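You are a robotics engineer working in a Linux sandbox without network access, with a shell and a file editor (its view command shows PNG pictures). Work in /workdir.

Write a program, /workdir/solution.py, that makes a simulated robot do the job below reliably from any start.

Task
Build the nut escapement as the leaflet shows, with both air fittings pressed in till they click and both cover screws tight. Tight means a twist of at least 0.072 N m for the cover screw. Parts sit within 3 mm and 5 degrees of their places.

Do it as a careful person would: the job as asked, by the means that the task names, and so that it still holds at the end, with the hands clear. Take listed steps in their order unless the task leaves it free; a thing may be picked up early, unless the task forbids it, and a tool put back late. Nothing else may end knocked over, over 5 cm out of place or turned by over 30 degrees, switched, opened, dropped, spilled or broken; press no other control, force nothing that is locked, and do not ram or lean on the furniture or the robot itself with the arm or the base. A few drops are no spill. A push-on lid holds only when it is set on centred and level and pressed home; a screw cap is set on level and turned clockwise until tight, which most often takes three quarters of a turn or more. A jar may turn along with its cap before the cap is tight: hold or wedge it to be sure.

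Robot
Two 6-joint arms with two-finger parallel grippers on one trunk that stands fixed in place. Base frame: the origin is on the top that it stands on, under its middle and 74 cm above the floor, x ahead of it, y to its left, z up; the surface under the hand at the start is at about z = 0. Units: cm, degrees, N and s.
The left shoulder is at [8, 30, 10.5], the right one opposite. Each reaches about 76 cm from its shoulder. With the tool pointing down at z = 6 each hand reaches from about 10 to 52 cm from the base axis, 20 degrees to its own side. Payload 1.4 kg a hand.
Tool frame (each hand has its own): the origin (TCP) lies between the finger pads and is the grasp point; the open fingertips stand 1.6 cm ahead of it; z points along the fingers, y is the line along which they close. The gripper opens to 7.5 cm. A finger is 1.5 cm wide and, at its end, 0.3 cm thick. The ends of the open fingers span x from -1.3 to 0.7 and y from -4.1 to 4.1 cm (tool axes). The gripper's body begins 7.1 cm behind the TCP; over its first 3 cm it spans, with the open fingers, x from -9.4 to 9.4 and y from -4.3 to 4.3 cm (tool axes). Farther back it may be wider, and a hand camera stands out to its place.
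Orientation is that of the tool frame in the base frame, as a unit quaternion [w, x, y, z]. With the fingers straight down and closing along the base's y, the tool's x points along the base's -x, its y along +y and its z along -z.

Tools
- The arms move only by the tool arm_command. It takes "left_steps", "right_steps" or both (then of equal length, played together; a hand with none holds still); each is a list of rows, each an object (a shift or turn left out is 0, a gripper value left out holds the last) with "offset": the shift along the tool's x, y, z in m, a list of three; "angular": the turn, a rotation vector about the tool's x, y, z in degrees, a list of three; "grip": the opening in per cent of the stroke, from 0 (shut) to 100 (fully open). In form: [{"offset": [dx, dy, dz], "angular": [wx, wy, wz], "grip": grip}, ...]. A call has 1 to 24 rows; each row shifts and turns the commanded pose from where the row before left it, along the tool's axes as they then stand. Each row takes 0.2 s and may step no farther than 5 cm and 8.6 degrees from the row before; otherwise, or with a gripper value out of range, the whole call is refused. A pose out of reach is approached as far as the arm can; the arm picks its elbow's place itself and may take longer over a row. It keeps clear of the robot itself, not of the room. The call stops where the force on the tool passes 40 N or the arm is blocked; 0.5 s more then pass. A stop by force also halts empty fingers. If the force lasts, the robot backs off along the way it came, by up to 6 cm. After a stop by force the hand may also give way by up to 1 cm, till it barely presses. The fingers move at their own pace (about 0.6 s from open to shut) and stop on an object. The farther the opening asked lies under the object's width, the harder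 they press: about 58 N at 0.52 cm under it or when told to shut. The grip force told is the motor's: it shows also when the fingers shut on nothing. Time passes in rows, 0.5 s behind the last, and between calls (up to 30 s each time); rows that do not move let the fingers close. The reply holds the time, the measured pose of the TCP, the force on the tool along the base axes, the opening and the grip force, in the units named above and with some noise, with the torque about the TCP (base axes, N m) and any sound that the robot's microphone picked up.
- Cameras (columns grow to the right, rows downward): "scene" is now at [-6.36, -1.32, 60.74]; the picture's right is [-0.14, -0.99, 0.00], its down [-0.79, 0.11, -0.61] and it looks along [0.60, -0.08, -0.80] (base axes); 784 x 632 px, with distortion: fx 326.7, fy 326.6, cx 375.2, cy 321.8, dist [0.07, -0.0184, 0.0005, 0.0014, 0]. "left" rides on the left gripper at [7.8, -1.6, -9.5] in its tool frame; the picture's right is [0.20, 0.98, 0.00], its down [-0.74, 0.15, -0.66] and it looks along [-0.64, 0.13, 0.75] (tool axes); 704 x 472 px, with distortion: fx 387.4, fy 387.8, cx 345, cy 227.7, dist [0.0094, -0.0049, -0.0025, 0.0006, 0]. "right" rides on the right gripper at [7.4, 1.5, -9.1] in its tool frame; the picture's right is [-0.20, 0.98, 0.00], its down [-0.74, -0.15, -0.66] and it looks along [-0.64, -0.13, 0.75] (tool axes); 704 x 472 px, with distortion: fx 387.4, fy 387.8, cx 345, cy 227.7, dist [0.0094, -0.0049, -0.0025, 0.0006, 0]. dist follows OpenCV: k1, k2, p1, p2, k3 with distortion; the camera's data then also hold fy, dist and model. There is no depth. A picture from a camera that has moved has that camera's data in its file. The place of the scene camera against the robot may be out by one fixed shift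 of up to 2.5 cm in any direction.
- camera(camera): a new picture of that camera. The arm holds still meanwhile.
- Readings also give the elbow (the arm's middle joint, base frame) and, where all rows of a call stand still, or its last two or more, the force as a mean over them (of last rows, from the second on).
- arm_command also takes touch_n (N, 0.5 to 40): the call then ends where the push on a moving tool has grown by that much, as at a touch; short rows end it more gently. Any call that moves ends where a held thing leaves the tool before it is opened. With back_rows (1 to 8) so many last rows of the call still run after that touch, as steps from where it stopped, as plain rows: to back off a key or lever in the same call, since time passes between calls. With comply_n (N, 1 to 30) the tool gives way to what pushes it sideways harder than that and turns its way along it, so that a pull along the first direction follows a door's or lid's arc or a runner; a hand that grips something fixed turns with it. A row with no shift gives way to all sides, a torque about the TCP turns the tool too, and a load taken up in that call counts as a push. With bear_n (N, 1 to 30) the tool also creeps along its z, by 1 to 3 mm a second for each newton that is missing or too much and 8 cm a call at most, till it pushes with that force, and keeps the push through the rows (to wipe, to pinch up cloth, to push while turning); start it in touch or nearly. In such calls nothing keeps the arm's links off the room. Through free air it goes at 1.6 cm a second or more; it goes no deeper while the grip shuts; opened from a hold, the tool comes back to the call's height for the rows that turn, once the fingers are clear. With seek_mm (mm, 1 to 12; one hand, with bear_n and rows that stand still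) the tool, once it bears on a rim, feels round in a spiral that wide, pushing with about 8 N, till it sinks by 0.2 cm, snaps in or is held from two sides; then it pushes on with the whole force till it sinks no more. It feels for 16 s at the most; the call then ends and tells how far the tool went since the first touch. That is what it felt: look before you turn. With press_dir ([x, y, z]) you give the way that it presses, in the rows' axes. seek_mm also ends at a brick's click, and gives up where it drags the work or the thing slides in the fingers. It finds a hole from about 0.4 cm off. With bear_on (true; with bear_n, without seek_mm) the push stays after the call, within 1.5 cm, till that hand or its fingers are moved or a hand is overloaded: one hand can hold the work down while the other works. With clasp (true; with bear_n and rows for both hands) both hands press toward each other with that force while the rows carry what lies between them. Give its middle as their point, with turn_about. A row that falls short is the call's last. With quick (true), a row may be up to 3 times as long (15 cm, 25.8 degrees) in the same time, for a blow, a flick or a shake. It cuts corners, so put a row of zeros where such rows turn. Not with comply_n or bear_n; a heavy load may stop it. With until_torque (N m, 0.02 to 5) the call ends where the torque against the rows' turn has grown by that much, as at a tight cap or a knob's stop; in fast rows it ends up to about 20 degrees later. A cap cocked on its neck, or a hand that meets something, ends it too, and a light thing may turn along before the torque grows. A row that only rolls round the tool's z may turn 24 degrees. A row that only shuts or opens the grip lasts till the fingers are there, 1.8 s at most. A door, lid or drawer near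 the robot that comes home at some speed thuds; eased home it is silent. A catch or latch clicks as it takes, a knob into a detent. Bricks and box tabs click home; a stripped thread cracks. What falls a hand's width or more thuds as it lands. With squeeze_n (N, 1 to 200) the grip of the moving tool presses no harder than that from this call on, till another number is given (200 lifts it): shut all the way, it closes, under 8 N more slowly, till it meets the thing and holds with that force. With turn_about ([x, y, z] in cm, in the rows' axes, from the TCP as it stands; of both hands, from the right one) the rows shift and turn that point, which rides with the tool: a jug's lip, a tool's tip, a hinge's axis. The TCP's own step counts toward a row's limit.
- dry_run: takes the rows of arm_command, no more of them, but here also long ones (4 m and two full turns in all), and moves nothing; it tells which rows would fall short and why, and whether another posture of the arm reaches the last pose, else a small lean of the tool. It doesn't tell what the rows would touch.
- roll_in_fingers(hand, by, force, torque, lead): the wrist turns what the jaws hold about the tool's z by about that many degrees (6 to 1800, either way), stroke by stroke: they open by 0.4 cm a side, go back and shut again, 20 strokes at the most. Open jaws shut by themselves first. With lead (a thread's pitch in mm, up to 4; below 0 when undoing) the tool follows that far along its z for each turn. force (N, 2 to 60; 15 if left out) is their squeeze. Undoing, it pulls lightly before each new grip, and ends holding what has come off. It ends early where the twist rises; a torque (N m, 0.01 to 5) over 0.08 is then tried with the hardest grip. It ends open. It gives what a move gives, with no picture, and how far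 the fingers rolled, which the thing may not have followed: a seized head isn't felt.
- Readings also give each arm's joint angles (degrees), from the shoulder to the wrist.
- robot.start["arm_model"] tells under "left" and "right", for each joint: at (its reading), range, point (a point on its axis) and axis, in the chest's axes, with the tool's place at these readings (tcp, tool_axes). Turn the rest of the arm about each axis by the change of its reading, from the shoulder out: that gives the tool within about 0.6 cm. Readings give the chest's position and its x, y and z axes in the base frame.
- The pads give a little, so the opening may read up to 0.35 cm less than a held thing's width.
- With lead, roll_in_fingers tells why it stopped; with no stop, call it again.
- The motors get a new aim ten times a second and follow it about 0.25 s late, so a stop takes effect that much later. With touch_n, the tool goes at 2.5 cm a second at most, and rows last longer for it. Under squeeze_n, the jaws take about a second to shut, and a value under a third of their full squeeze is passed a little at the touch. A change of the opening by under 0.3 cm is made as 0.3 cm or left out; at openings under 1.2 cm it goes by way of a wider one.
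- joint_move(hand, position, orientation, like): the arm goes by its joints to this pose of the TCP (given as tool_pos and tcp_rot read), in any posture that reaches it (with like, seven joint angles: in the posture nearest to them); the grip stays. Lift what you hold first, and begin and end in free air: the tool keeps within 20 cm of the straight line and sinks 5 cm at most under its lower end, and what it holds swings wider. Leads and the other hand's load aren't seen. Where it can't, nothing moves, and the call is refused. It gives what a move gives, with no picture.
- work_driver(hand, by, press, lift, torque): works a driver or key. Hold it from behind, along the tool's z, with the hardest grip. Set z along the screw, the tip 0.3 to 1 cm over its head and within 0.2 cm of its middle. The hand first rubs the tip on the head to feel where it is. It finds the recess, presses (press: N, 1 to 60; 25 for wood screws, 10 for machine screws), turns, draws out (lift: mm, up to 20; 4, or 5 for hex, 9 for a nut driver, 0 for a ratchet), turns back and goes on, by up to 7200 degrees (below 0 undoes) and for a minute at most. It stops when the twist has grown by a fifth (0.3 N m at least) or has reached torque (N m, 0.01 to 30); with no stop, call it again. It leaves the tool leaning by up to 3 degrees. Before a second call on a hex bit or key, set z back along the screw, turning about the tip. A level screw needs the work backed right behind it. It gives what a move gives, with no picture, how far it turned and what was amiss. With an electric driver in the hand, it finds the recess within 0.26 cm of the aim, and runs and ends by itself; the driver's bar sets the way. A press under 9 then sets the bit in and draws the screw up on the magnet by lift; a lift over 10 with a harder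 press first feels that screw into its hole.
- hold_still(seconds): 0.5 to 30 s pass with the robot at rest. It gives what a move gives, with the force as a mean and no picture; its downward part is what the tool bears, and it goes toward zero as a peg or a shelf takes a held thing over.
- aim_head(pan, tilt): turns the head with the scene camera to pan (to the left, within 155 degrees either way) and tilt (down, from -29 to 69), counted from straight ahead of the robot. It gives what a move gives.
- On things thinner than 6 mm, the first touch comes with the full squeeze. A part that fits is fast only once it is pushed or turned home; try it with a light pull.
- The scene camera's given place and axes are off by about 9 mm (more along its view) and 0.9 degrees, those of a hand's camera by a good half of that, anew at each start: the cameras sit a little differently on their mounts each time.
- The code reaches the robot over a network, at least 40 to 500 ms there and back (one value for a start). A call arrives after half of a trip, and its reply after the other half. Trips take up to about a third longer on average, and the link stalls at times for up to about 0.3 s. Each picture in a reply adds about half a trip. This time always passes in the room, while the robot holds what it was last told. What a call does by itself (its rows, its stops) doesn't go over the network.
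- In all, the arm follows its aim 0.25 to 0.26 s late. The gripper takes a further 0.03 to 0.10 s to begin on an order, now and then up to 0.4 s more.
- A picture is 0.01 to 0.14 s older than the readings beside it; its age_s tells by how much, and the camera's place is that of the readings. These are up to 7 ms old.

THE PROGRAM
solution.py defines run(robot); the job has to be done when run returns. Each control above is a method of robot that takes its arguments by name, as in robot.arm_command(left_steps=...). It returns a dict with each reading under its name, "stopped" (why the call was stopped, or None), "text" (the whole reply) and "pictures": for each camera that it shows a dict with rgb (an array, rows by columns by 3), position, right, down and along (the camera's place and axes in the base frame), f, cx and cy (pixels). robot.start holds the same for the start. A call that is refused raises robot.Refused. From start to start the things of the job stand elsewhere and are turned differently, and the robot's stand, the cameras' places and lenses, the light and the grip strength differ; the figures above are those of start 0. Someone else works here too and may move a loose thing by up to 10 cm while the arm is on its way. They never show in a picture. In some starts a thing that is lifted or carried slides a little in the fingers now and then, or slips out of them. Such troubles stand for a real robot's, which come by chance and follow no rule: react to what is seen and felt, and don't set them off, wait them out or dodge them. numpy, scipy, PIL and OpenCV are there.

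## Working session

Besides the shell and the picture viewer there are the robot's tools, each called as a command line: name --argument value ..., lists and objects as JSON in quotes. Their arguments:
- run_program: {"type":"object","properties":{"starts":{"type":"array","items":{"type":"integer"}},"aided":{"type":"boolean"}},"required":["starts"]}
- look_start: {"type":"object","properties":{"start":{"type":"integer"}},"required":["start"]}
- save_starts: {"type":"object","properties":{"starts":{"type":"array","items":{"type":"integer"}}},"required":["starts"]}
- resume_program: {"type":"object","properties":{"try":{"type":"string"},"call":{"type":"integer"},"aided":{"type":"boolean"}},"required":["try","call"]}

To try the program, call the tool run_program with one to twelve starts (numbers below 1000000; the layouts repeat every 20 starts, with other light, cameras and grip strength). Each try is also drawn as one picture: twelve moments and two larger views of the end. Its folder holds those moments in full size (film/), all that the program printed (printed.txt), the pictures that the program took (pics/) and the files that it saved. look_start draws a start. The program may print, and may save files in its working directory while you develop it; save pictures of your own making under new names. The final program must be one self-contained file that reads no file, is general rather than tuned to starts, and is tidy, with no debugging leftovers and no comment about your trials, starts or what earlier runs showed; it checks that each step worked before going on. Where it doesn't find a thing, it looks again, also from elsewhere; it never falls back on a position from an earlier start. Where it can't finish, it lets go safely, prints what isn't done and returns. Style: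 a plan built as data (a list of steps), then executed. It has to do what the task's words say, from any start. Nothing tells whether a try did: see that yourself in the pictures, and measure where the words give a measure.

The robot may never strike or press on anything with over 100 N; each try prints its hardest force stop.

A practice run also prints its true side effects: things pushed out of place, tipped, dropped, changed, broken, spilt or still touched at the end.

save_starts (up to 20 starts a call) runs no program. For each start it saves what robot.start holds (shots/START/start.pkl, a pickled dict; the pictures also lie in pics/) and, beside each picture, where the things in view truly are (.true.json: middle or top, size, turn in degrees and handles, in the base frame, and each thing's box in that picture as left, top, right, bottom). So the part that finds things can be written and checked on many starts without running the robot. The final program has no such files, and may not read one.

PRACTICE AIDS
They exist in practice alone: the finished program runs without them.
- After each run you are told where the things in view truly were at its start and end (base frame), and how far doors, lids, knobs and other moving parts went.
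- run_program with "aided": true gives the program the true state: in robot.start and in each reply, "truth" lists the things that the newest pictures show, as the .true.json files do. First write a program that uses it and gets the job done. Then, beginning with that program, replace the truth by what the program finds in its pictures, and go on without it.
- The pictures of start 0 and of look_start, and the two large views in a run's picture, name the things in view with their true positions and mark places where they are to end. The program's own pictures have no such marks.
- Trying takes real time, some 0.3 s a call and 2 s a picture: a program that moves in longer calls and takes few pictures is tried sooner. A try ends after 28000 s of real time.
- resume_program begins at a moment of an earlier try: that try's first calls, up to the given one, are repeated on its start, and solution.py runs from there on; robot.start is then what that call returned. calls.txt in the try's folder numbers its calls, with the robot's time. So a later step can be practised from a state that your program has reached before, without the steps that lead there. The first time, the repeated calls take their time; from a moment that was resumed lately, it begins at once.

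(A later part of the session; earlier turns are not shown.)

```bash
cd /workdir/dev && cat f_plan.py
```

```text
from e_world import *


# ---------------------------------------------------------------------------
# Room for the hand: ways through the air, viewpoints and grasps
# ---------------------------------------------------------------------------

FINGERTIP = 1.3
PAD = np.array([0.12, 0.0, FINGERTIP - 0.5])
TIP_CORNERS = np.array([(0.72, 0.0, FINGERTIP), (-0.46, 0.0, FINGERTIP)])
TIP_ROOM = 0.13
PICK_GAP, RELEASE_GAP = 1.0, 0.6
PARKED = np.array([52.0, -20.0, 118.0, 60.0, 0.0, 0.0])
MAST = Shape().rod((-4, 0, 0), (-4, 0, 4), 6.0, "dark").rod((-4, 0, 0), (-5, 0, 60), 3.0, "dark")


@functools.lru_cache(maxsize=None)
def hand_points(opening):
    """Points of the hand, and the room that each of them needs."""
    points = np.vstack([np.vstack([block.corners, block.skin(0.25 - 0.11 * block.corners[:, 2].mean())[0]])
                        for block in hand_shape(opening).blocks])
    return points, 0.08 + 0.065 * (FINGERTIP - points[:, 2])


def raised(tools, height):
    return shift(z=height) @ tools


class Room:
    """What stands in the way of one arm."""

    def __init__(self, world, arm):
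        self.arm = arm
        self.tall = [(MAST, np.eye(4))] + [(Shape().rod(other.shoulder * (1, 1, 0), other.shoulder + 4 * Z, 5.0, "dark"), np.eye(4))
                                           for other in world.arms]
        self.things = world.known()
        self.tall += [(thing.shape, thing.pose) for thing in self.things if thing.name == "leaflet"]
        self.height = 1.3 + max([5.1] + [apply(thing.pose, thing.shape.corners)[:, 2].max()
                                         for thing in self.things if thing.name != "leaflet"])

    def ease(self, tool, opening, moved=None, moved_to=None):
        """How many times the room it needs the hand has, at the fingertips and farther up."""
        local, needs = hand_points(round(opening, 1))
        points = apply(tool, local)
        gaps = points[:, 2].copy()
        for shape, placed in self.tall + [(thing.shape, moved_to if thing is moved else thing.pose) for thing in self.things]:
            near = np.linalg.norm(points - apply(placed, shape.middle), axis=1) < shape.radius + 3
            if near.any():
                gaps[near] = np.minimum(gaps[near], shape.gap(apply(inverse(placed), points[near])))
        return (gaps / needs).min(), (gaps / needs)[needs > 0.4].min()

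    def outline(self):
        """The corners of the hand and of what it holds."""
        corners = hand_shape(round(self.arm.opening, 1)).corners
        held = self.arm.held
        return np.vstack([corners, apply(held.pose, held.thing.shape.corners)]) if held else corners

    def hover(self, tool):
        """Link angles that hold the tool over all things, as like that pose as the arm and the room allow."""
        corners, points = self.outline(), np.vstack([self.outline(), hand_points(STROKE)[0][::5]])
        outward = unit((tool[:3, 3] - self.arm.shoulder) * (1, 1, 0))
        for back in (0, 2, -2, 4, -4, 7, -7, 10, 15, 20):
            tools = np.array([pose(tool[:3, 3] - back * outward, rotation(np.cross(outward, Z) * lean) @ tool[:3, :3])
                              for lean in range(0, 60, 3)])
            tools[:, 2, 3] += np.maximum(self.height - (tools[:, 2, :3] @ corners.T).min(axis=1) - tools[:, 2, 3], 0)
            links = self.arm.links_for(tools)
            links[:, 5] = np.clip(links[:, 5], JOINT_LOW[5] + 2, JOINT_HIGH[5] - 2)
            for index in np.flatnonzero(joint_margin(links) > 1.5)[:1]:
                placed = apply(tools[index], points)
                if all(shape.gap(apply(inverse(where), placed)).min() > 1.2 for shape, where in self.tall):
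                    return links[index]
        return PARKED * (self.arm.outward, 1, 1, 1, 1, 1)

    def way(self, start, goal):
        """Link angles on a way over all things from one hovering pose to another."""
        count = 1 + int(np.abs(goal - start)[:5].max() / 10)
        return [self.hover(self.arm.true_pose(links)) for links in np.linspace(start, goal, count + 1)[1:-1]] + [goal]

    def viewpoint(self, point, distance, roll=0.0):
        """Link angles from which the camera has the point in view beside the fingers, and how poor that view is."""
        arm, options = self.arm, []
        azimuth = math.degrees(math.atan2(*(point - arm.shoulder)[1::-1]))
        for lean, spin, farther in itertools.product((-20, -10, 0, 10, 20, 30), (0, 35, -35, 70, -70), (0.8, 1, 1.25, 1.6, 2)):
            facing = turn(Z, azimuth) @ turn(Y, 180 - lean) @ turn(Z, wrap(roll + spin))
            sight = (facing @ arm.camera)[:3, :3] @ unit((0, -0.17, 1))
            tool = shift(*(point - farther * distance * sight - (facing @ arm.camera)[:3, 3])) @ facing
            links = arm.links_for(tool)
            if joint_margin(links) > 2 and links[2] < 135 and apply(tool, self.outline())[:, 2].min() > self.height:
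                options.append((angle_between(sight, -Z) / 30 + abs(spin) / 70 + 3 * abs(math.log(farther)), len(options), tool))
        for cost, _, tool in sorted(options):
            if self.ease(tool, STROKE)[1] > 2:
                return arm.links_for(tool), cost
        return None, math.inf


class Grip:
    """Where the pads meet a thing, the direction in which they close and the width between them, in its own frame."""

    def __init__(self, point, axis, width, cost=0.0):
        self.point, self.axis, self.width, self.cost = np.array(point, float), np.array(axis, float), width, cost


def round_grips(height, width):
    return [Grip((0, 0, height), rotation(Z * angle) @ X, width) for angle in range(0, 180, 15)]


GRIPS = {"plate": [Grip((0, 0, 0.4), Y, 4.8)],
         "rail": [Grip((0, 0, 0.5), Y, 1.5), Grip((2, 0, 0.5), Y, 1.5, 1.0), Grip((-2, 0, 0.5), Y, 1.5, 1.0)],
         "cover": [Grip((0, 0, 0.4), Y, 4.8), Grip((2, 0, 0.4), Y, 4.8, 0.7), Grip((-2, 0, 0.4), Y, 4.8, 1.0)],
         "guide": [Grip((0, 0, 0.9), X, 2.0), Grip((0, 0, 0.9), Y, 6.0, 1.0)],
         "shuttle": [Grip((0, 0.36, 2.5), X, 2.4), Grip((0, 0.36, 2.75), X, 2.4, 1.0), Grip((0, -1.1, 1.9), Y, 4.4, 1.5)],
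         "cylinder": [Grip((0, -0.2, 1.7), X, 3.0)],
         "sensor": round_grips(4.0, 1.36),
         "screw": round_grips(3.65, 0.88),
         "fitting": [Grip((0, 0, height), X, 1.28, 3 * abs(height - 1.6)) for height in (1.6, 1.3, 1.9)]
         + [Grip((aside, 0, 1.35), Z, 2.7, 1.0 + abs(aside)) for aside in (0, 0.35, -0.35)]}


class Grasp:
    """One arm's hold on a thing: 'tool' is the pose of the tool in the thing's frame."""

    def __init__(self, arm, grip, tool, cost):
        self.arm, self.grip, self.tool, self.cost = arm, grip, tool, cost

    def strain(self, placed, rise):
        """The cost of the joint limits for a thing placed so, and for lifting it from there."""
        links = [self.arm.links_for(raised(placed @ self.tool, height)) for height in (0.0, rise)]
        margin = np.minimum(joint_margin(links[0]), joint_margin(links[1]) + 2.0)
        return np.where(margin > 3.5, 8.0 / np.maximum(margin, 1.0) + np.maximum(links[0][..., 2] - 128, 0) / 8, math.inf)


def grasps_of(thing, arm, placed):
    """The grasps on a thing that lies so: its grips, each with the tool tipped and leaning by various angles."""
    up, floor = placed[2, :3], apply(placed, thing.shape.corners)[:, 2].min()
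    for grip, way, tip, lean in itertools.product(GRIPS[thing.name.split()[-1]], (1, -1), (0, 10, -10, 20, -20, 30, -30, 40, -40),
                                                  (0, 12, -12)):
        if abs(grip.axis @ up) > 0.5:
            continue
        down = unit(grip.axis * (grip.axis @ up) - up)
        axes = np.array([np.cross(way * grip.axis, down), way * grip.axis, down]).T @ rotation(X * lean) @ rotation(Y * tip)
        tool = pose(grip.point - axes @ PAD, axes)
        spread = (grip.width + PICK_GAP) / 2 * abs(math.sin(math.radians(lean)))
        lowest = apply(placed @ tool, TIP_CORNERS)[:, 2].min() - spread
        if tilt_of(placed) < 3 or tilt_of(placed) > 80:
            tool[:3, 3] += up * max(floor + TIP_ROOM - lowest, 0.0)
        if spread < 0.5:
            yield Grasp(arm, grip, tool, grip.cost + (tip / 28) ** 2 + abs(lean) / 3), lean == 0


class Planner:
    def __init__(self, world):
        self.world = world

    def crowding(self, room, thing, grasp, placed, gap):
        tips, body = room.ease(placed @ grasp.tool, min(grasp.grip.width + gap, STROKE), thing, placed)
        return 2.0 / body if tips >= 1.0 else math.inf

    def pick_cost(self, room, thing, grasp, placed):
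        cost = grasp.cost + grasp.strain(placed, 2.5)
        if cost == math.inf:
            return cost
        roomy = self.crowding(room, thing, grasp, placed, PICK_GAP)
        return cost + (roomy if roomy < math.inf else 2.0 + self.crowding(room, thing, grasp, placed, RELEASE_GAP))

    def seat_cost(self, room, thing, grasp, seats, rise):
        """The cost of the best of the seats for that grasp, and that seat."""
        tools = seats @ grasp.tool
        sight = (tools @ grasp.arm.camera)[:, 2, 2]
        costs = grasp.strain(seats, rise) + 6.0 * np.maximum(sight + 0.6, 0)
        options = [(costs[index] + self.crowding(room, thing, grasp, seats[index], RELEASE_GAP), index)
                   for index in np.argsort(costs)[:6] if costs[index] < math.inf]
        cost, index = min(options, default=(math.inf, 0))
        return cost, seats[index]

    def next_move(self, thing, seats, rise):
        """A grasp and where it takes the thing: to one of the seats, or else to a spot on the table that leads there."""
        rooms = {arm: Room(self.world, arm) for arm in self.world.arms}
        placed = thing.guess()
        starts = [(self.pick_cost(rooms[arm], thing, grasp, placed), grasp, square)
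                  for arm in rooms for grasp, square in grasps_of(thing, arm, placed)]
        starts = sorted((start for start in starts if start[0] < math.inf), key=lambda start: start[0])
        best = (math.inf, None, None)
        for cost, grasp, square in starts:
            if square and cost < best[0]:
                more, seat = self.seat_cost(rooms[grasp.arm], thing, grasp, seats, rise)
                best = min(best, (cost + more, grasp, seat), key=lambda move: move[0])
        if best[0] > 7.0:
            staged = self.staging(rooms, thing, [start[:2] for start in starts[:8]], seats, rise)
            if staged[0] < best[0]:
                return staged[1], staged[2], False
        return best[1], best[2], True

    def staging(self, rooms, thing, starts, seats, rise):
        """The cost, first grasp and spot for taking a thing to its seat by way of the table."""
        stance = thing.stance if thing.stance is not None and tilt_of(thing.stance) > 80 else UPRIGHT
        if not starts or (thing.shape.radius > 2 and thing.name.endswith("screw") and stance is UPRIGHT):
            return math.inf, None, None
        stance = shift(*(-apply(stance, thing.shape.middle) * (1, 1, 0))) @ stance
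        ends = [(grasp.cost + self.seat_cost(rooms[arm], thing, grasp, seats, rise)[0], grasp)
                for arm in rooms for grasp, square in grasps_of(thing, arm, stance) if square]
        ends = sorted((end for end in ends if end[0] < math.inf), key=lambda end: end[0])[:8]
        space = cv2.distanceTransform(np.pad(self.world.bare, 1).astype(np.uint8), cv2.DIST_L2, 5)[1:-1:2, 1:-1:2]
        spots, space = TABLE[::2, ::2][space > thing.shape.radius + 2], space[space > thing.shape.radius + 2]
        if not ends or not len(spots):
            return math.inf, None, None
        poses = np.repeat([[turn(Z, yaw) @ stance for yaw in range(0, 360, 20)]], len(spots), axis=0)
        poses[:, :, :3, 3] += spots[:, None]
        costs = (5.0 / (space - thing.shape.radius) + np.linalg.norm(spots - thing.middle, axis=1) / 40)[:, None]
        first, second = (np.array([cost + grasp.strain(poses, 2.5) for cost, grasp in options]) for options in (starts, ends))
        costs = costs + first.min(axis=0) + second.min(axis=0)
        best = (math.inf, None, None)
        for index in zip(*np.unravel_index(np.argsort(costs, axis=None)[:300], costs.shape)):
            cost = costs[index]
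            if cost + 1.0 < best[0]:
                grasps = [options[table[:, index[0], index[1]].argmin()][1] for options, table in ((starts, first), (ends, second))]
                cost += sum(self.crowding(rooms[grasp.arm], thing, grasp, poses[index], PICK_GAP) for grasp in grasps)
                best = min(best, (cost, grasps[0], poses[index]), key=lambda move: move[0])
        return best
```

```bash
cd /workdir/dev && cat g_work.py h_run.py x_debug.py; cat b.sh build.py truth.py mock.py mont.py dbg.py
```

```text
from f_plan import *


# ---------------------------------------------------------------------------
# Looking, picking up and putting down
# ---------------------------------------------------------------------------

class Setback(Exception):
    """Something didn't work out, and the step has to be tried again."""


class Held:
    """A thing in the fingers; 'pose' is told in the tool frame."""

    FIRM = spread_of(0.08, 0.03, 0.06, 0.5, 1.5, 0.5)
    SLID = spread_of(0.5, 0.04, 0.4, 0.8, 10.0, 0.8)

    def __init__(self, thing, grip, held_pose):
        self.thing, self.grip, self.pose, self.settled = thing, grip, held_pose, held_pose

    def measure(self, shot):
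        view, back = View(shot.picture, self.thing.shape, shot.screens[:1]), inverse(shot.arm.camera)
        from_pads = shift(*-PAD) @ self.settled
        match = best_fit([view], back @ self.settled, carried(self.FIRM, from_pads))
        if match.support < 0.88:
            slid = best_fit([view], back @ self.settled, carried(self.SLID, from_pads), 10)
            if slid.support > max(match.support + 0.07, 0.6):
                match, self.settled = slid, shot.arm.camera @ slid.seen
        self.pose = shot.arm.camera @ match.seen
        shot.screens[1] = (self.thing.shape, match.seen)
        return view, match


class Worker:
    def __init__(self, robot):
        self.robot, self.world = robot, World(robot)
        self.planner, self.arms = Planner(self.world), self.world.arms

    def look(self, arm=None):
        name = arm.side if arm else "scene"
        picture = self.robot.camera(camera=name)["pictures"][name]
        if arm:
            arm.read_picture(picture)
        return Shot(picture, self.world.mats[name], self.world.errors, self.arms, arm)

    def insist(self, arm, done):
        if arm.held and arm.opening < arm.held.grip.width - 0.55:
            raise Setback(f"the {arm.held.thing.name} slipped out of the fingers")
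        if not done:
            raise Setback(f"the {arm.side} arm was stopped")

    def rise(self, arm, opening=None):
        """Lifts the hand straight up till it is over all things."""
        room, here = Room(self.world, arm), arm.true_pose()
        height = room.height - apply(here, room.outline())[:, 2].min()
        if height > 0.5:
            self.insist(arm, arm.glide(raised(here, min(height, 3.0)), 1.0))
            if height > 3.5:
                self.insist(arm, arm.travel([room.hover(arm.true_pose())], opening))

    def go(self, arm, links, opening=None):
        """Takes the hand over all things to a hovering pose, with the other arm out of the way."""
        for each in sorted(self.arms, key=lambda each: each is arm):
            goal = links if each is arm else PARKED * (each.outward, 1, 1, 1, 1, 1)
            if np.abs(each.links() - goal).max() > 3.0:
                self.rise(each)
                way = Room(self.world, each).way(each.links(), goal)
                self.insist(each, each.travel(way, opening if each is arm else None))

    def park(self):
        self.go(self.arms[0], PARKED)

    def look_at(self, point, distance, arms=None, roll=0.0):
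        """A picture of that point by the arm that has the best view of it, or None."""
        options = [(*Room(self.world, arm).viewpoint(point, distance, roll), arm) for arm in arms or self.arms]
        links, _, arm = min(options, key=lambda option: option[1])
        if links is None:
            return None
        self.go(arm, links, STROKE)
        if arm.opening < STROKE - 0.2:
            arm.grip(STROKE)
        return self.look(arm)

    # -- Getting to know the robot and the table ------------------------------

    def calibrate_camera(self, arm):
        """Finds where the hand's camera truly sits from how it sees the fingers."""
        views, expected = [], inverse(arm.camera)
        poses = [(0, 5, 95, 60, 0, 0), PARKED, (30, 0, 100, 55, 0, 40), PARKED]
        for links, opening in zip(poses, (STROKE, 2.5, 5.0, 1.5)):
            self.insist(arm, arm.travel([np.multiply(links, (arm.outward, 1, 1, 1, 1, 1))], opening))
            views.append(View(self.look(arm).picture, fingers_shape(round(arm.opening, 2))))
            if links is PARKED:
                match = best_fit(views, expected, carried(spread_of(0.35, 0.35, 0.9, 0.6, 0.6, 0.6), expected), 12)
                if match.support > 0.75:
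                    break
        if match.support < 0.55:
            raise Setback(f"the {arm.side} camera doesn't show the fingers")
        arm.camera = inverse(match.seen)

    def scene_shots(self):
        """Pictures of the table with the arms out of the way: as the head stands, then turned aside."""
        self.park()
        for pan in (None, 30.0, -30.0):
            if pan is not None:
                self.robot.aim_head(pan=pan, tilt=55.0)
            shot = self.look()
            self.world.map_table(shot)
            yield shot

    def find_base(self):
        world = self.world
        world.base.pose = None
        for shot in self.scene_shots():
            sighting = world.search(shot, world.base, world.on_table, [UPRIGHT])
            if sighting and sighting.score > 0.8:
                world.anchor_base(sighting)
                leaflet = world.things["leaflet"]
                world.find(shot, [leaflet])
                for arm, roll in itertools.product(self.arms, (-70, 70)):
                    near = self.look_at(world.base.middle, 23.0, [arm], roll)
                    if near:
                        world.locate_base(near)
                leaflet.pose = None
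                return shot
        raise Setback("the base is nowhere to be seen")

    def survey(self):
        for arm in self.arms:
            self.calibrate_camera(arm)
        self.world.find(self.find_base(), self.world.missing())
        self.sweep(self.world.missing(), 4)

    def sweep(self, wanted, most):
        """Takes the hands' cameras to the least known parts of the table till the wanted things have turned up."""
        for point in self.world.blank_spots()[:most]:
            if all(thing.pose is not None for thing in wanted):
                break
            shot = self.look_at(point, 28.0)
            if shot:
                self.world.review(shot)

    def find(self, thing):
        """Makes sure that the thing's place is known."""
        world = self.world
        if thing.pose is None and thing.last_spot is not None:
            for roll in (0, 70):
                shot = thing.pose is None and self.look_at(thing.last_spot, 26.0, roll=roll)
                if shot:
                    world.review(shot, thing)
        if thing.pose is None:
            for other in world.known(world.base):
                other.pose = other.pose if other.confirmed or other.fitted else None
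            for shot in self.scene_shots():
                world.find(shot, world.missing(), thing)
                if thing.pose is not None:
                    break
        self.sweep([thing], 12)
        if thing.pose is None:
            raise Setback(f"the {thing.name} is nowhere to be seen")

    # -- Picking up -----------------------------------------------------------

    def take(self, thing, seats, rise):
        """Looks at the thing from close by and picks it up. Returns the spot for it on the table, if it needs one."""
        grasp = None
        for _ in range(5):
            self.find(thing)
            planned, before = grasp, thing.pose
            grasp, spot, final = self.planner.next_move(thing, seats, rise)
            if grasp is None and not thing.confirmed:
                shot = self.look_at(thing.middle, 20.0)
                if shot:
                    self.world.review(shot, thing)
                continue
            if grasp is None:
                raise Setback(f"no grasp fits the {thing.name} where it lies")
            arm = grasp.arm
            hover = Room(self.world, arm).hover(thing.guess() @ grasp.tool)
            if planned and thing.confirmed and planned.arm is arm and np.abs(hover - arm.links())[:5].max() < 15:
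                self.go(arm, hover, STROKE)
                self.close_on(thing, grasp)
                return None if final else spot
            self.go(arm, hover, STROKE)
            self.world.review(self.look(arm), thing)
        raise Setback(f"the {thing.name} doesn't stay put")

    def close_on(self, thing, grasp):
        arm, world = grasp.arm, self.world
        goal = thing.guess() @ grasp.tool
        opening = min(grasp.grip.width + PICK_GAP, STROKE)
        if Room(world, arm).ease(goal, opening)[0] < 1.0:
            opening = grasp.grip.width + RELEASE_GAP
        above = apply(thing.pose, thing.shape.corners)[:, 2].max() + 0.8 - apply(goal, TIP_CORNERS)[:, 2].min()
        self.insist(arm, arm.glide(raised(goal, above), opening=min(opening + 1.5, STROKE)))
        world.check(self.look(arm), thing)
        if thing.pose is None or norm(thing.pose[:3, 3] - (goal @ inverse(grasp.tool))[:3, 3]) > 1.0:
            raise Setback(f"the {thing.name} has moved")
        placed = thing.nearest_turn(goal @ inverse(grasp.tool))
        goal = placed @ grasp.tool
        self.insist(arm, arm.glide(raised(goal, above - 0.4), opening=opening))
        arm.trim(raised(goal, above - 0.4), PAD, np.array([0.1, 0.1, 0.3, 1.5, 1.5, 1.5]), 3)
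        self.insist(arm, arm.glide(raised(goal, 0.05), 0.6))
        arm.trim(goal, PAD, np.array([0.08, 0.08, 0.06, 1.2, 1.2, 1.2]), 4)
        before = inverse(arm.true_pose()) @ placed
        arm.grip(0.0)
        arm.grip(0.0)
        if not -0.5 < arm.opening - grasp.grip.width < 0.25:
            raise Setback(f"the fingers missed the {thing.name}")
        point, axis = apply(before, grasp.grip.point), before[:3, :3] @ grasp.grip.axis
        squared = shift(point[0], 0, point[2]) @ pose(matrix=swing(axis, np.sign(axis[1]) * Y)) @ shift(*-point) @ before
        arm.held = Held(thing, grasp.grip, squared)
        thing.forget()
        arm.change_load()

    # -- Putting down ---------------------------------------------------------

    def carry(self, arm, placed):
        """Brings the held thing to that pose, which is in free air."""
        goal = placed @ inverse(arm.held.pose)
        self.rise(arm)
        try:
            self.go(arm, Room(self.world, arm).hover(goal))
            self.insist(arm, arm.glide(goal))
        finally:
            arm.held.thing.last_spot = arm.true_pose()[:3, 3] * (1, 1, 0)

    def let_go(self, arm):
        held = arm.held
        held.thing.pose, held.thing.stance = arm.true_pose() @ held.pose, None
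        arm.held = None
        arm.grip(min(held.grip.width + RELEASE_GAP, STROKE))
        arm.change_load()
        self.rise(arm)

    def set_down(self, arm, spot):
        thing = arm.held.thing
        self.carry(arm, raised(spot, 1.5))
        shot = self.look(arm)
        arm.held.measure(shot)
        goal = spot @ inverse(arm.held.pose)
        self.insist(arm, arm.glide(raised(goal, 0.3), 0.7))
        self.insist(arm, arm.glide(raised(goal, -0.2), 0.3, free=False))
        self.let_go(arm)
        thing.pose, thing.stance, thing.confirmed = spot, thing.stance_of(spot), False

    def fetch(self, step):
        """Picks the thing up, by way of the table if need be, in a grasp that can take it to its seat."""
        thing = self.world.things[step.thing]
        for _ in range(4):
            spot = self.take(thing, self.seats(step), step.entry + 0.8)
            arm = next(arm for arm in self.arms if arm.held)
            if spot is None:
                return arm
            self.set_down(arm, spot)
        raise Setback(f"no grasp takes the {thing.name} to its seat")

    def seats(self, step):
        """The poses in which the thing is in its place."""
        world, period = self.world, self.world.things[step.thing].period
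        host = world.base.pose @ world.things[step.host].on_base if step.host else world.base.pose
        return np.array([host @ flat(*step.seat, yaw) for yaw in range(0, 360, period if period > 60 else 15)])

    def sight_seat(self, arm, step, index):
        """Measures the held thing and its seat in one picture."""
        shot = self.look(arm)
        arm.held.measure(shot)
        if not self.world.locate_base(shot):
            raise Setback("the base isn't where it was")
        if step.host:
            self.world.locate_fitted(shot, self.world.things[step.host])
        return self.seats(step)[index]

    def height_over(self, arm, seat):
        return (arm.true_pose() @ arm.held.pose)[2, 3] - seat[2, 3]

    def enter(self, arm, step):
        """Starts the held thing onto its pins or into its hole. Returns its seat."""
        held, seats = arm.held, self.seats(step)
        grasp = Grasp(arm, held.grip, inverse(held.pose), 0.0)
        seat = self.planner.seat_cost(Room(self.world, arm), held.thing, grasp, seats, step.entry + 0.8)[1]
        index = int(np.abs(seats - seat).sum(axis=(1, 2)).argmin())
        self.carry(arm, raised(seat, step.entry + 1.0))
        tolerance = np.array([step.slack, step.slack, 0.12, 0.8, 0.8, math.degrees(step.slack / held.thing.shape.radius) + 0.1])
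        for attempt, (along, across) in enumerate(PECKS):
            for look in range(3 if attempt % 4 == 0 else 1):
                if attempt % 4 == 0:
                    seat = self.sight_seat(arm, step, index)
                tool = seat @ inverse(held.pose)
                sideways = unit(tool[:3, 1] * (1, 1, 0))
                aside = 2 * step.slack * (along * np.cross(sideways, Z) + across * sideways) + self.world.base.pose[:3, :3] @ step.aside
                meeting = arm.links_for(shift(*aside) @ raised(tool, step.entry - 0.05))
                point = held.pose[:3, 3]
                sinking = -np.eye(6)[1] / joint_effects(arm.shoulder, meeting, apply(tool, point))[2, 1]
                ready = arm.true_pose(meeting - 0.35 * sinking)
                far = norm(arm.miss(ready, point)[:3])
                if far > 0.4:
                    self.insist(arm, arm.glide(raised(ready, 0.08), 0.5))
                arm.trim(ready, point, tolerance, 6)
                self.insist(arm, True)
                if look and far < 0.2:
                    break
            start = arm.links()
            depth = min(0.6, step.entry + 0.1)
            self.insist(arm, arm.follow([start + sinking * drop for drop in np.linspace(0.15, 0.3 + depth, 5)], rest=2)[0])
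            if self.height_over(arm, seat) < step.entry - 0.5 * depth:
                return seat
            self.insist(arm, arm.follow([start], rest=2)[0])
        raise Setback(f"the {step.thing} doesn't go in")

    def lower(self, arm, seat, slack=0.15):
        """Takes the held thing down to its seat, rocking it where it binds."""
        goal = seat @ inverse(arm.held.pose)
        self.insist(arm, arm.glide(raised(goal, -0.12), 0.35, free=False))
        for push in (0.4, 0.9, 1.5):
            if self.height_over(arm, seat) < slack:
< truncated lines 317-319 >
...middle + (0, 0, 0, 1.5 * math.cos(angle), 1.5 * math.sin(angle), 0) for angle in np.arange(12) * np.pi / 3]
            self.insist(arm, arm.follow(rocking + [middle])[0])
        return self.height_over(arm, seat) < slack

    def confirm(self, arm, step):
        """Lets go and looks whether the thing sits in its place."""
        thing = arm.held.thing
        self.let_go(arm)
        arm.grip(STROKE)
        shot = self.look(arm)
        self.world.locate_base(shot)
        if not self.world.sits(shot, thing, self.seats(step)):
            raise Setback(f"the {step.thing} doesn't sit in its place")

    # -- The steps --------------------------------------------------------------

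    def put_on(self, step):
        arm = self.fetch(step)
        self.lower(arm, self.enter(arm, step))
        self.confirm(arm, step)

    def slide_in(self, step):
        """Lowers the thing into its channel a little off the stop, and then brings it up against that."""
        arm = self.fetch(step)
        seat = self.enter(arm, step)
        aside = shift(*self.world.base.pose[:3, :3] @ step.aside)
        self.lower(arm, raised(aside @ seat, 0.4))
        arm.trim(raised(seat, 0.2) @ inverse(arm.held.pose), arm.held.pose[:3, 3], np.array([0.04, 0.04, 0.12, 1, 1, 1]), 3)
        self.lower(arm, seat)
        self.confirm(arm, step)

    def recover(self):
        """After a setback: sets down what is held, and gets the hands clear."""
        for arm in self.arms:
            if arm.held and arm.opening < arm.held.grip.width - 0.55:
                arm.held.thing.last_spot = arm.true_pose()[:3, 3] * (1, 1, 0)
                arm.held = None
                arm.change_load()
            if arm.held:
                self.let_go(arm)
            arm.grip(min(arm.opening + 0.8, STROKE))
            self.rise(arm)


PECKS = [(0, 0), (0, 0), (1, 0), (-1, 0), (0, 0), (0, 1), (0, -1), (2, 0), (-2, 0), (1, 1), (-1, -1), (1, -1), (-1, 1)]
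from g_work import *


# ---------------------------------------------------------------------------
# The plan
# ---------------------------------------------------------------------------

class Step:
    """'seat' is the thing's place on its host (the base, if none is named), and 'entry' how far above that it first
    meets pins or a hole. 'slack' is how exactly it is to be aimed, and 'aside' how far off the seat."""

    def __init__(self, skill, thing, seat, entry, slack, host=None, aside=(0, 0, 0)):
        self.skill, self.thing, self.seat, self.entry, self.slack = skill, thing, seat, entry, slack
        self.host, self.aside = host, np.array(aside, float)


PLAN = [Step(Worker.put_on, "plate", (-2.75, -3.25, 1.8), 2.5, 0.05),
        Step(Worker.put_on, "first rail", (-2.75, -4.9, 2.6), 1.7, 0.05),
        Step(Worker.put_on, "second rail", (-2.75, -1.6, 2.6), 1.7, 0.05),
        Step(Worker.put_on, "guide", (6.8, -2.45, 1.8), 1.4, 0.05),
        Step(Worker.slide_in, "shuttle", (4.5, -2.0, 1.8), 1.8, 0.035, aside=(0.02, 0.15, 0)),
        Step(Worker.put_on, "cylinder", (4.5, 4.75, 1.8), 1.2, 0.05),
        Step(Worker.put_on, "cover", (-2.75, -3.25, 3.6), 0.85, 0.05, aside=(-0.06, 0, 0)),
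        Step(Worker.put_on, "sensor", (2.6, 0, 0.1), 1.7, 0.035, host="cover")]
ATTEMPTS = 2


def carry_out(worker, step):
    for _ in range(ATTEMPTS):
        try:
            step.skill(worker, step)
            return True
        except Setback as setback:
            print(f"Setback: {setback}.")
            worker.recover()
    return False


def run(robot):
    worker = Worker(robot)
    worker.survey()
    for index, step in enumerate(PLAN):
        if not carry_out(worker, step):
            print("Not done: " + ", ".join(later.thing for later in PLAN[index:]) + ".")
            break
    worker.park()
import pickle,time,traceback,warnings
np.set_printoptions(suppress=True,linewidth=220,precision=2)
LOG=open('log.txt','w');DBG={'n':0,'items':[],'shot':None,'w':None}
def log(*a):
    w=DBG['w'];t=max(x.reply['time'] for x in w.arms) if w else 0
    print('%6.1f #%d'%(t,DBG['n']),*a,file=LOG,flush=True)
def _flush():
    sh=DBG['shot']
    if sh is None: return
    im=cv2.resize(sh.picture.rgb[:,:,::-1],None,fx=2,fy=2,interpolation=cv2.INTER_CUBIC)
    for k,(view,T) in enumerate(DBG['items']):
        for u in view.edges(T)[2]:
            c=(u+.5)*2-.5;cv2.circle(im,(int(c[0]*16),int(c[1]*16)),12,[(0,255,0),(255,0,255),(0,255,255),(255,255,0)][k%4],-1,cv2.LINE_AA,4)
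    if sh.arm: im=cv2.rotate(im,cv2.ROTATE_180)
    cv2.putText(im,str(DBG['n']),(5,28),0,1,(0,255,255),2);cv2.imwrite('o%03d.jpg'%DBG['n'],im,[1,88]);DBG['items']=[];DBG['shot']=None
def wrapm(cls,name,before=None,after=None):
    f=getattr(cls,name)
    def g(self,*a,**k):
        if before: before(self,*a,**k)
        r=f(self,*a,**k)
        if after: after(r,self,*a,**k)
        return r
    setattr(cls,name,g)
def _state(w):
    return dict(values=w.errors.values.copy(),spread=w.errors.spread.copy(),anchor=w.base_anchor,mats=w.mats,bare=w.bare.copy(),
        things={n:(t.pose,t.stance,t.on_base,t.confirmed,t.last_spot) for n,t in w.things.items()},
        arms=[(a.joints.copy(),a.play,a.opening,a.camera,a.held and (a.held.thing.name,a.held.pose,a.held.settled,a.held.grip.__dict__),a.shoulder) for a in w.arms])
def _look(r,self,arm=None):
    _flush();DBG['n']+=1;DBG['shot']=r;p=r.picture
    d=dict(rgb=cv2.imencode('.png',p.rgb)[1],f=p.focal[0],fy=p.focal[1],cx=p.centre[0],cy=p.centre[1],dist=p.lens,position=r.stated[:3,3],right=r.stated[:3,0],down=r.stated[:3,1],along=r.stated[:3,2])
    pickle.dump(dict(pic=d,cam=arm.side if arm else 'scene',state=_state(self.world)),open('s%03d.pkl'%DBG['n'],'wb'))
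wrapm(Worker,'look',after=_look)
def fs(s): return 'sup %.2f in %.2f out %.2f vis %.2f'%(s.match.support,s.inner,s.outer,s.match.in_sight)
def _acc(r,self,th,s):
    if s.shot is DBG['shot']: DBG['items'].append((s.view,s.match.seen))
    log('  seen',th.name,th.middle,'yaw %.0f tilt %.0f'%(yaw_of(th.pose),tilt_of(th.pose)),fs(s),'loose'*(s.stance is None))
wrapm(World,'accept',after=_acc)
def _base(r,self,s):
    DBG['items'].append((s.view,s.match.seen));log('  base',s.change,fs(s),'n',s.match.count,'sd',np.sqrt(np.diag(s.match.spread))[:3].round(3).tolist())
wrapm(World,'take_base',after=_base)
wrapm(Thing,'forget',before=lambda self:log('  forget',self.name))
def _meas(r,self,shot):
    DBG['items'].append((r[0],r[1].seen));o=DBG.setdefault(id(self),self.settled);c=shift(*-PAD)
    log('  held',self.thing.name,twist_of(c@self.pose@inverse(c@o)),'sup %.2f n %d'%(r[1].support,r[1].count),'open',shot.arm.opening)
wrapm(Held,'measure',after=_meas)
def _sits(r,self,shot,th,seats):
    T=inverse(shot.camera())@th.pose;v=self.view(shot,th,th.pose);DBG['items'].append((v,T));seat=max(seats,key=lambda e:np.trace(e[:3,:3].T@th.pose[:3,:3]))
    log('SITS',th.name,r,twist_of(inverse(seat)@th.pose),'sup %.2f'%fit([v],T,T,FIXED*.01,1).support)
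wrapm(World,'sits',after=_sits)
def _fitted(r,self,shot,th):
    DBG['items'].append((self.view(shot,th,th.pose),inverse(shot.camera())@th.pose));log('  host',th.name,twist_of(th.on_base))
wrapm(World,'locate_fitted',after=_fitted)
def _call(r,self,control,**k):
    DBG['calls']=DBG.get('calls',0)+1
    if r['stopped'] or control not in('arm_command',) or 'heard' in r['text'].lower() or 'sound' in r['text'].lower():
        log('  CALL',control,r['stopped'],'|',[l for l in r['text'].split('\n') if not l.startswith(('left_','right_','chest','head pan','time'))])
wrapm(Arm,'call',after=_call)
wrapm(Arm,'trim',before=lambda self,*a:DBG.update(c0=DBG.get('calls',0)),after=lambda r,self,g,p,t,n=5:log('  trim',bool(r),DBG['calls']-DBG['c0'],self.miss(g,p),'bias',self.lag[:,0],'fr',self.lag[:,1]))
wrapm(Worker,'height_over',after=lambda r,self,arm,seat:log('  height %.2f'%r,'off',twist_of(inverse(seat)@arm.true_pose()@arm.held.pose),'lag',arm.aim-arm.joints,'F',arm.force))
def _nm(r,self,th,*a): log('  plan',th.name,r[0] and (r[0].arm.side,r[0].grip.point,'tilt %.0f'%tilt_of(th.pose@r[0].tool@turn(X,180)),r[0].arm.links_for(th.pose@r[0].tool).round()),r[2],None if r[2] else r[1][:3,3])
wrapm(Planner,'next_move',after=_nm)
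for _n in('put_on','slide_in','close_on','set_down','enter','let_go','recover','sweep','press_in','screw_in'):
    if hasattr(Worker,_n): wrapm(Worker,_n,before=lambda self,*a,_n=_n,**k:log(_n.upper()))
wrapm(Worker,'close_on',after=lambda r,self,th,g:log('  closed',g.arm.opening,g.grip.width))
wrapm(Worker,'__init__',after=lambda r,self,robot:DBG.update(w=self.world))
wrapm(Setback,'__init__',before=lambda self,m:log('SETBACK',m))
_run=run
def run(robot):
    t0=time.process_time()
    try: _run(robot)
    except Exception: log(traceback.format_exc());print(traceback.format_exc()[-600:])
    _flush();w=DBG['w'];print('fitted',sum(t.fitted for t in w.things.values()),'pics',DBG['n'],'cpu %.0f'%(time.process_time()-t0))
cd /workdir/dev; python3 build.py a_geom b_shape c_vision d_arm e_world f_plan g_work h_run x_debug "$@"; cd /workdir/tmp; python3 -c "
import sys;sys.path.insert(0,'..');import solution"
import sys,re
mods=sys.argv[1:];out=[]
for m in mods:
    t=open(f'/workdir/dev/{m}.py').read()
    t=re.sub(r'^from [a-z]_\w+ import \*\n+','',t,flags=re.M)
    out.append(t.strip('\n'))
open('/workdir/solution.py','w').write('\n\n\n'.join(out)+'\n')
import json,glob,pickle,numpy as np
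def things(s):
    out={}
    for cam in('scene','left','right'):
        for t in json.load(open(f'/workdir/shots/{s}/pics/000_{cam}.true.json'))['things']: out[t['name'],tuple(t['centre'])]=t
    return list(out.values())
from dbg import *
from e_world import *
LOGS=sorted(glob.glob('/workdir/runs/00[67]_start*/log.pkl'))
class Rob:
    def __init__(s,start): s.start=start
TN={'base':'escapement base','leaflet':'leaflet','guide':'red guide','plate':'brass wear plate','stand':'fitting stand','driver':'bench screwdriver','rail':'track rail','cover':'amber cover','plate rest':'plate rest','cover rest':'cover rest','holder':'screw holder','shuttle':'white shuttle','cylinder':'air cylinder','sensor':'orange sensor','fitting':'air fitting','screw':'cover screw'}
def tname(n): return TN[n.replace('first ','').replace('second ','')]
def load(p):
    d=pickle.load(open(p,'rb'));w=World(Rob(d['start']));L=d['log']
    for k,a in enumerate(w.arms):
        views=[]
        for e in L[3*k:3*k+3]:
            pic=Picture(e['pic'],w.mats[a.side]);pic.blind[385:]=1
            views.append(View(pic,fingers_shape(e['joints'][a.side][2])))
        exp=inverse(a.camera)
        a.camera=inverse(best_fit(views,exp,carried(spread_of(.35,.35,.9,.6,.6,.6),exp),6).seen)
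    return d,w
def shot_of(w,e):
    for a in w.arms:
        q,pl,op=e['joints'][a.side];a.errors.drift(a.side,q-a.joints);a.joints,a.play,a.opening=q,pl,op
    arm={'left':w.arms[0],'right':w.arms[1]}.get(e['cam'])
    return Shot(e['pic'],w.mats[e['cam']],w.errors,w.arms,arm)
def terr(d,thing,P=None):
    P=thing.pose if P is None else P
    c=apply(P,thing.shape.middle);T=[t for t in d['truth'] if t['name']==tname(thing.name)]
    if not T: return np.full(3,np.nan),np.nan
    t=min(T,key=lambda t:norm(c-t['centre']))
    per=thing.period
    return c-t['centre'],wrap((yaw_of(P)-t['yaw'])*360/per)*per/360
def allowed(s,m): return 4-m<s[0]<68+m and abs(s[1])<60+m
def calib(d,w,verbose=False,items=None):
    L=d['log'];sh=shot_of(w,L[6]);w.map_table(sh);s=w.search(sh,w.base,w.on_table,[UPRIGHT])
    w.base_anchor=flat(*s.pose[:2,3],yaw=yaw_of(s.pose));s=w.sight_base(sh,s.pose);s.teach();seen=set()
    for e in L:
        if e['tag']!='base': continue
        h=shot_of(w,e);t0=time.time();G=w.base_guess()
        if e['cam'] not in seen:
            C=Search(h.picture,h.camera(),h.blind,h.blind).candidates(w.base.shape,UPRIGHT,360,lambda s,m:norm(s[:2]-G[:2,3])<9+m,4)
            s=max((w.sight_base(h,c) for c in C+[None]),key=lambda s:s.score);seen.add(e['cam'])
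        else: s=w.sight_base(h)
        if verbose: print(e['cam'],'chg',s.change,'surp %.1f'%surprise(s.change,s.prior),'sup %.2f in %.2f out %.2f vis %.2f'%(s.match.support,s.inner,s.outer,s.match.in_sight),'sd',np.sqrt(np.diag(s.match.spread)).round(3).tolist(),'%.1fs'%(time.time()-t0))
        s.teach()
        if items is not None: items.append(overlay([(s.view,s.match.seen)],1))
    w.base.pose=w.base_guess()
    return sh

def restore(p):
    d=pickle.load(open(p,'rb'));w=World(Rob(d['start']))
    w.errors.values,w.errors.spread,w.base_anchor,P,C=pickle.load(open(p[:-7]+'state.pkl','rb'))
    for a,c in zip(w.arms,C): a.camera=c
    w.base.pose=w.base_guess();w.map_table(shot_of(w,d['log'][6]))
    return d,w
def truth_pose(t,th):
    if t['tilt']>45: return None
    return flat(*t['centre'][:2],t['foot_top_z'][0],yaw=t['yaw'])@shift(-th.shape.middle[0],-th.shape.middle[1])
import sys,pickle,cv2,numpy as np
def mont(ims,cols,out,sc=1.0):
    ims=[cv2.resize(i,None,fx=sc,fy=sc,interpolation=cv2.INTER_CUBIC if sc>1 else cv2.INTER_AREA) if sc!=1 else i for i in ims]
    h=max(i.shape[0] for i in ims);w=max(i.shape[1] for i in ims)
    ims=[np.pad(i,((0,h-i.shape[0]),(0,w-i.shape[1]),(0,0))) for i in ims]
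    while len(ims)%cols: ims.append(np.zeros_like(ims[0]))
    cv2.imwrite(out,np.vstack([np.hstack(ims[i:i+cols]) for i in range(0,len(ims),cols)]))
if __name__=='__main__':
    log=pickle.load(open(sys.argv[1],'rb'))
    idx=[int(v) for v in sys.argv[2].split(',')];cols=int(sys.argv[3]);sc=float(sys.argv[4])
    crop=[int(v) for v in sys.argv[5].split(',')] if len(sys.argv)>5 else None
    ims=[]
    for i in idx:
        tag,cam,r=log[i];im=r['pictures'][cam]['rgb'][:,:,::-1].copy()
        if crop: im=im[crop[1]:crop[3],crop[0]:crop[2]].copy()
        if cam!='scene': im=cv2.rotate(im,cv2.ROTATE_180)
        cv2.putText(im,str(i),(3,14),0,.5,(0,255,255),1);ims.append(im)
    mont(ims,cols,'/workdir/tmp/a.png',sc)
from c_vision import *
from mont import mont
import pickle,glob,time
np.set_printoptions(suppress=True,linewidth=220,precision=2)
def overlay(items,sc=2,crop=None,rot=True,text=''):
    pic=items[0][0].picture
    im=cv2.resize(pic.rgb[:,:,::-1],None,fx=sc,fy=sc,interpolation=cv2.INTER_CUBIC);U=[]
    for k,(view,T) in enumerate(items):
        if T is None: continue
        uv=view.edges(T)[2];U.append(uv)
        for u in uv:
            c=((u+.5)*sc-.5);cv2.circle(im,(int(c[0]*16),int(c[1]*16)),11,[(0,255,0),(255,0,255),(0,255,255),(255,255,0)][k%4],-1,cv2.LINE_AA,4)
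    if crop is not None:
        if np.isscalar(crop):
            c=(U[0].min(0)+U[0].max(0))/2 if U and len(U[0]) else pic.centre;h,w=pic.rgb.shape[:2]
            x0=int(np.clip(c[0]-crop/2,0,w-crop));y0=int(np.clip(c[1]-crop/2,0,h-crop));crop=(x0,y0,x0+crop,y0+crop)
        im=im[int(crop[1]*sc):int(crop[3]*sc),int(crop[0]*sc):int(crop[2]*sc)]
    im=cv2.rotate(im,cv2.ROTATE_180) if rot and pic.size[0]==704 else im.copy()
    cv2.putText(im,text,(3,14),0,.5,(0,255,255),1);return im
```

```bash
cd /workdir/dev && sed -n 308,324p g_work.py; ls ../runs; cat ../runs/010_start21/log.txt | cut -c1-260 | tail -50; tail -20 ../runs/010_start21/calls.txt | cut -c1-200
```

```text
            self.insist(arm, arm.follow([start], rest=2)[0])
        raise Setback(f"the {step.thing} doesn't go in")

    def lower(self, arm, seat, slack=0.15):
        """Takes the held thing down to its seat, rocking it where it binds."""
        goal = seat @ inverse(arm.held.pose)
        self.insist(arm, arm.glide(raised(goal, -0.12), 0.35, free=False))
        for push in (0.4, 0.9, 1.5):
            if self.height_over(arm, seat) < slack:
                return True
            middle = arm.links_near(raised(goal, -push))
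            rocking = [middle + (0, 0, 0, 1.5 * math.cos(angle), 1.5 * math.sin(angle), 0) for angle in np.arange(12) * np.pi / 3]
            self.insist(arm, arm.follow(rocking + [middle])[0])
        return self.height_over(arm, seat) < slack

    def confirm(self, arm, step):
        """Lets go and looks whether the thing sits in its place."""
002_start1
003_start0
004_start0
005_start15
005_start17
005_start3
006_start20
006_start33
007_start21
007_start22
007_start24
007_start26
007_start27
007_start28
007_start31
007_start32
007_start34
007_start35
007_start38
008_start23
008_start25
009_start21
010_start21
  48.2 #9   seen second rail [32.79  9.12  1.61] yaw 63 tilt 0 sup 0.85 in 0.88 out 0.96 vis 1.00 
  48.2 #9   seen cover [47.66 24.78  0.83] yaw -147 tilt 0 sup 0.73 in 0.69 out 0.99 vis 1.00 
  48.2 #9   seen plate rest [26.89 12.12  0.39] yaw 64 tilt 0 sup 0.90 in 0.80 out 0.96 vis 0.48 
  48.2 #9   seen cover rest [46.53 14.96  0.46] yaw 91 tilt 0 sup 0.90 in 0.78 out 0.98 vis 1.00 
  48.2 #9   seen holder [ 45.46 -34.95   1.31] yaw 86 tilt 0 sup 0.92 in 0.87 out 0.91 vis 1.00 
  48.2 #9   seen shuttle [ 46.7  -18.96   1.38] yaw 122 tilt 0 sup 0.91 in 0.83 out 0.97 vis 1.00 
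  48.2 #9   seen cylinder [ 28.98 -36.09   1.31] yaw -26 tilt 0 sup 0.91 in 0.82 out 0.98 vis 1.00 
  48.2 #9   seen sensor [ 22.71 -26.19   2.52] yaw 37 tilt 0 sup 0.92 in 0.54 out 0.99 vis 1.00 
  48.2 #9   seen first fitting [ 21.62 -39.68   0.55] yaw 151 tilt 88 sup 0.86 in 0.79 out 0.99 vis 1.00 
  48.2 #9   seen second fitting [ 23.69 -35.22   0.55] yaw -3 tilt 88 sup 0.86 in 0.75 out 0.99 vis 1.00 
  48.2 #9 SWEEP
  74.0 #10   seen cylinder [ 27.53 -35.78   1.39] yaw -26 tilt 0 sup 0.92 in 0.82 out 0.98 vis 0.79 
  74.0 #10   seen first fitting [ 20.07 -39.47   0.57] yaw 145 tilt 88 sup 0.86 in 0.92 out 1.00 vis 0.98 
  74.0 #10   seen second fitting [ 22.27 -35.06   0.54] yaw -3 tilt 88 sup 0.78 in 0.93 out 1.00 vis 1.00 
  81.2 #10 Traceback (most recent call last):
  File "solution.py", line 2005, in run
    try: _run(robot)
         ~~~~^^^^^^^
  File "solution.py", line 1928, in run
    worker.survey()
    ~~~~~~~~~~~~~^^
  File "solution.py", line 1657, in survey
    self.sweep(self.world.missing(), 4)
    ~~~~~~~~~~^^^^^^^^^^^^^^^^^^^^^^^^^
  File "solution.py", line 1955, in g
    r=f(self,*a,**k)
  File "solution.py", line 1664, in sweep
    shot = self.look_at(point, 28.0)
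  File "solution.py", line 1604, in look_at
    self.go(arm, links, STROKE)
    ~~~~~~~^^^^^^^^^^^^^^^^^^^^
  File "solution.py", line 1593, in go
    self.insist(each, each.travel(way, opening if each is arm else None))
                      ~~~~~~~~~~~^^^^^^^^^^^^^^^^^^^^^^^^^^^^^^^^^^^^^^^
  File "solution.py", line 907, in travel
    self.jump(last)
    ~~~~~~~~~^^^^^^
  File "solution.py", line 837, in jump
    reply = self.call("joint_move", hand=self.side, position=goal[:3, 3].tolist(), orientation=[w, x, y, z])
  File "solution.py", line 1955, in g
    r=f(self,*a,**k)
  File "solution.py", line 825, in call
    reply = getattr(self.robot, control)(**arguments)
           ~~~~~~~~~~~~^^
Refused: it found no way there; nothing moved

6 6.7 s joint_move
7 8.2 s arm_command
8 8.4 s camera
9 10.8 s arm_command
10 11.0 s camera
11 11.7 s camera
12 22.2 s arm_command
13 22.4 s camera
14 28.4 s arm_command
15 28.6 s camera
16 34.3 s arm_command
17 39.8 s arm_command
18 41.9 s arm_command
19 42.1 s camera
20 48.2 s arm_command
21 48.4 s camera
22 74.0 s arm_command
23 74.2 s camera
24 78.1 s arm_command
25 81.2 s arm_command
```

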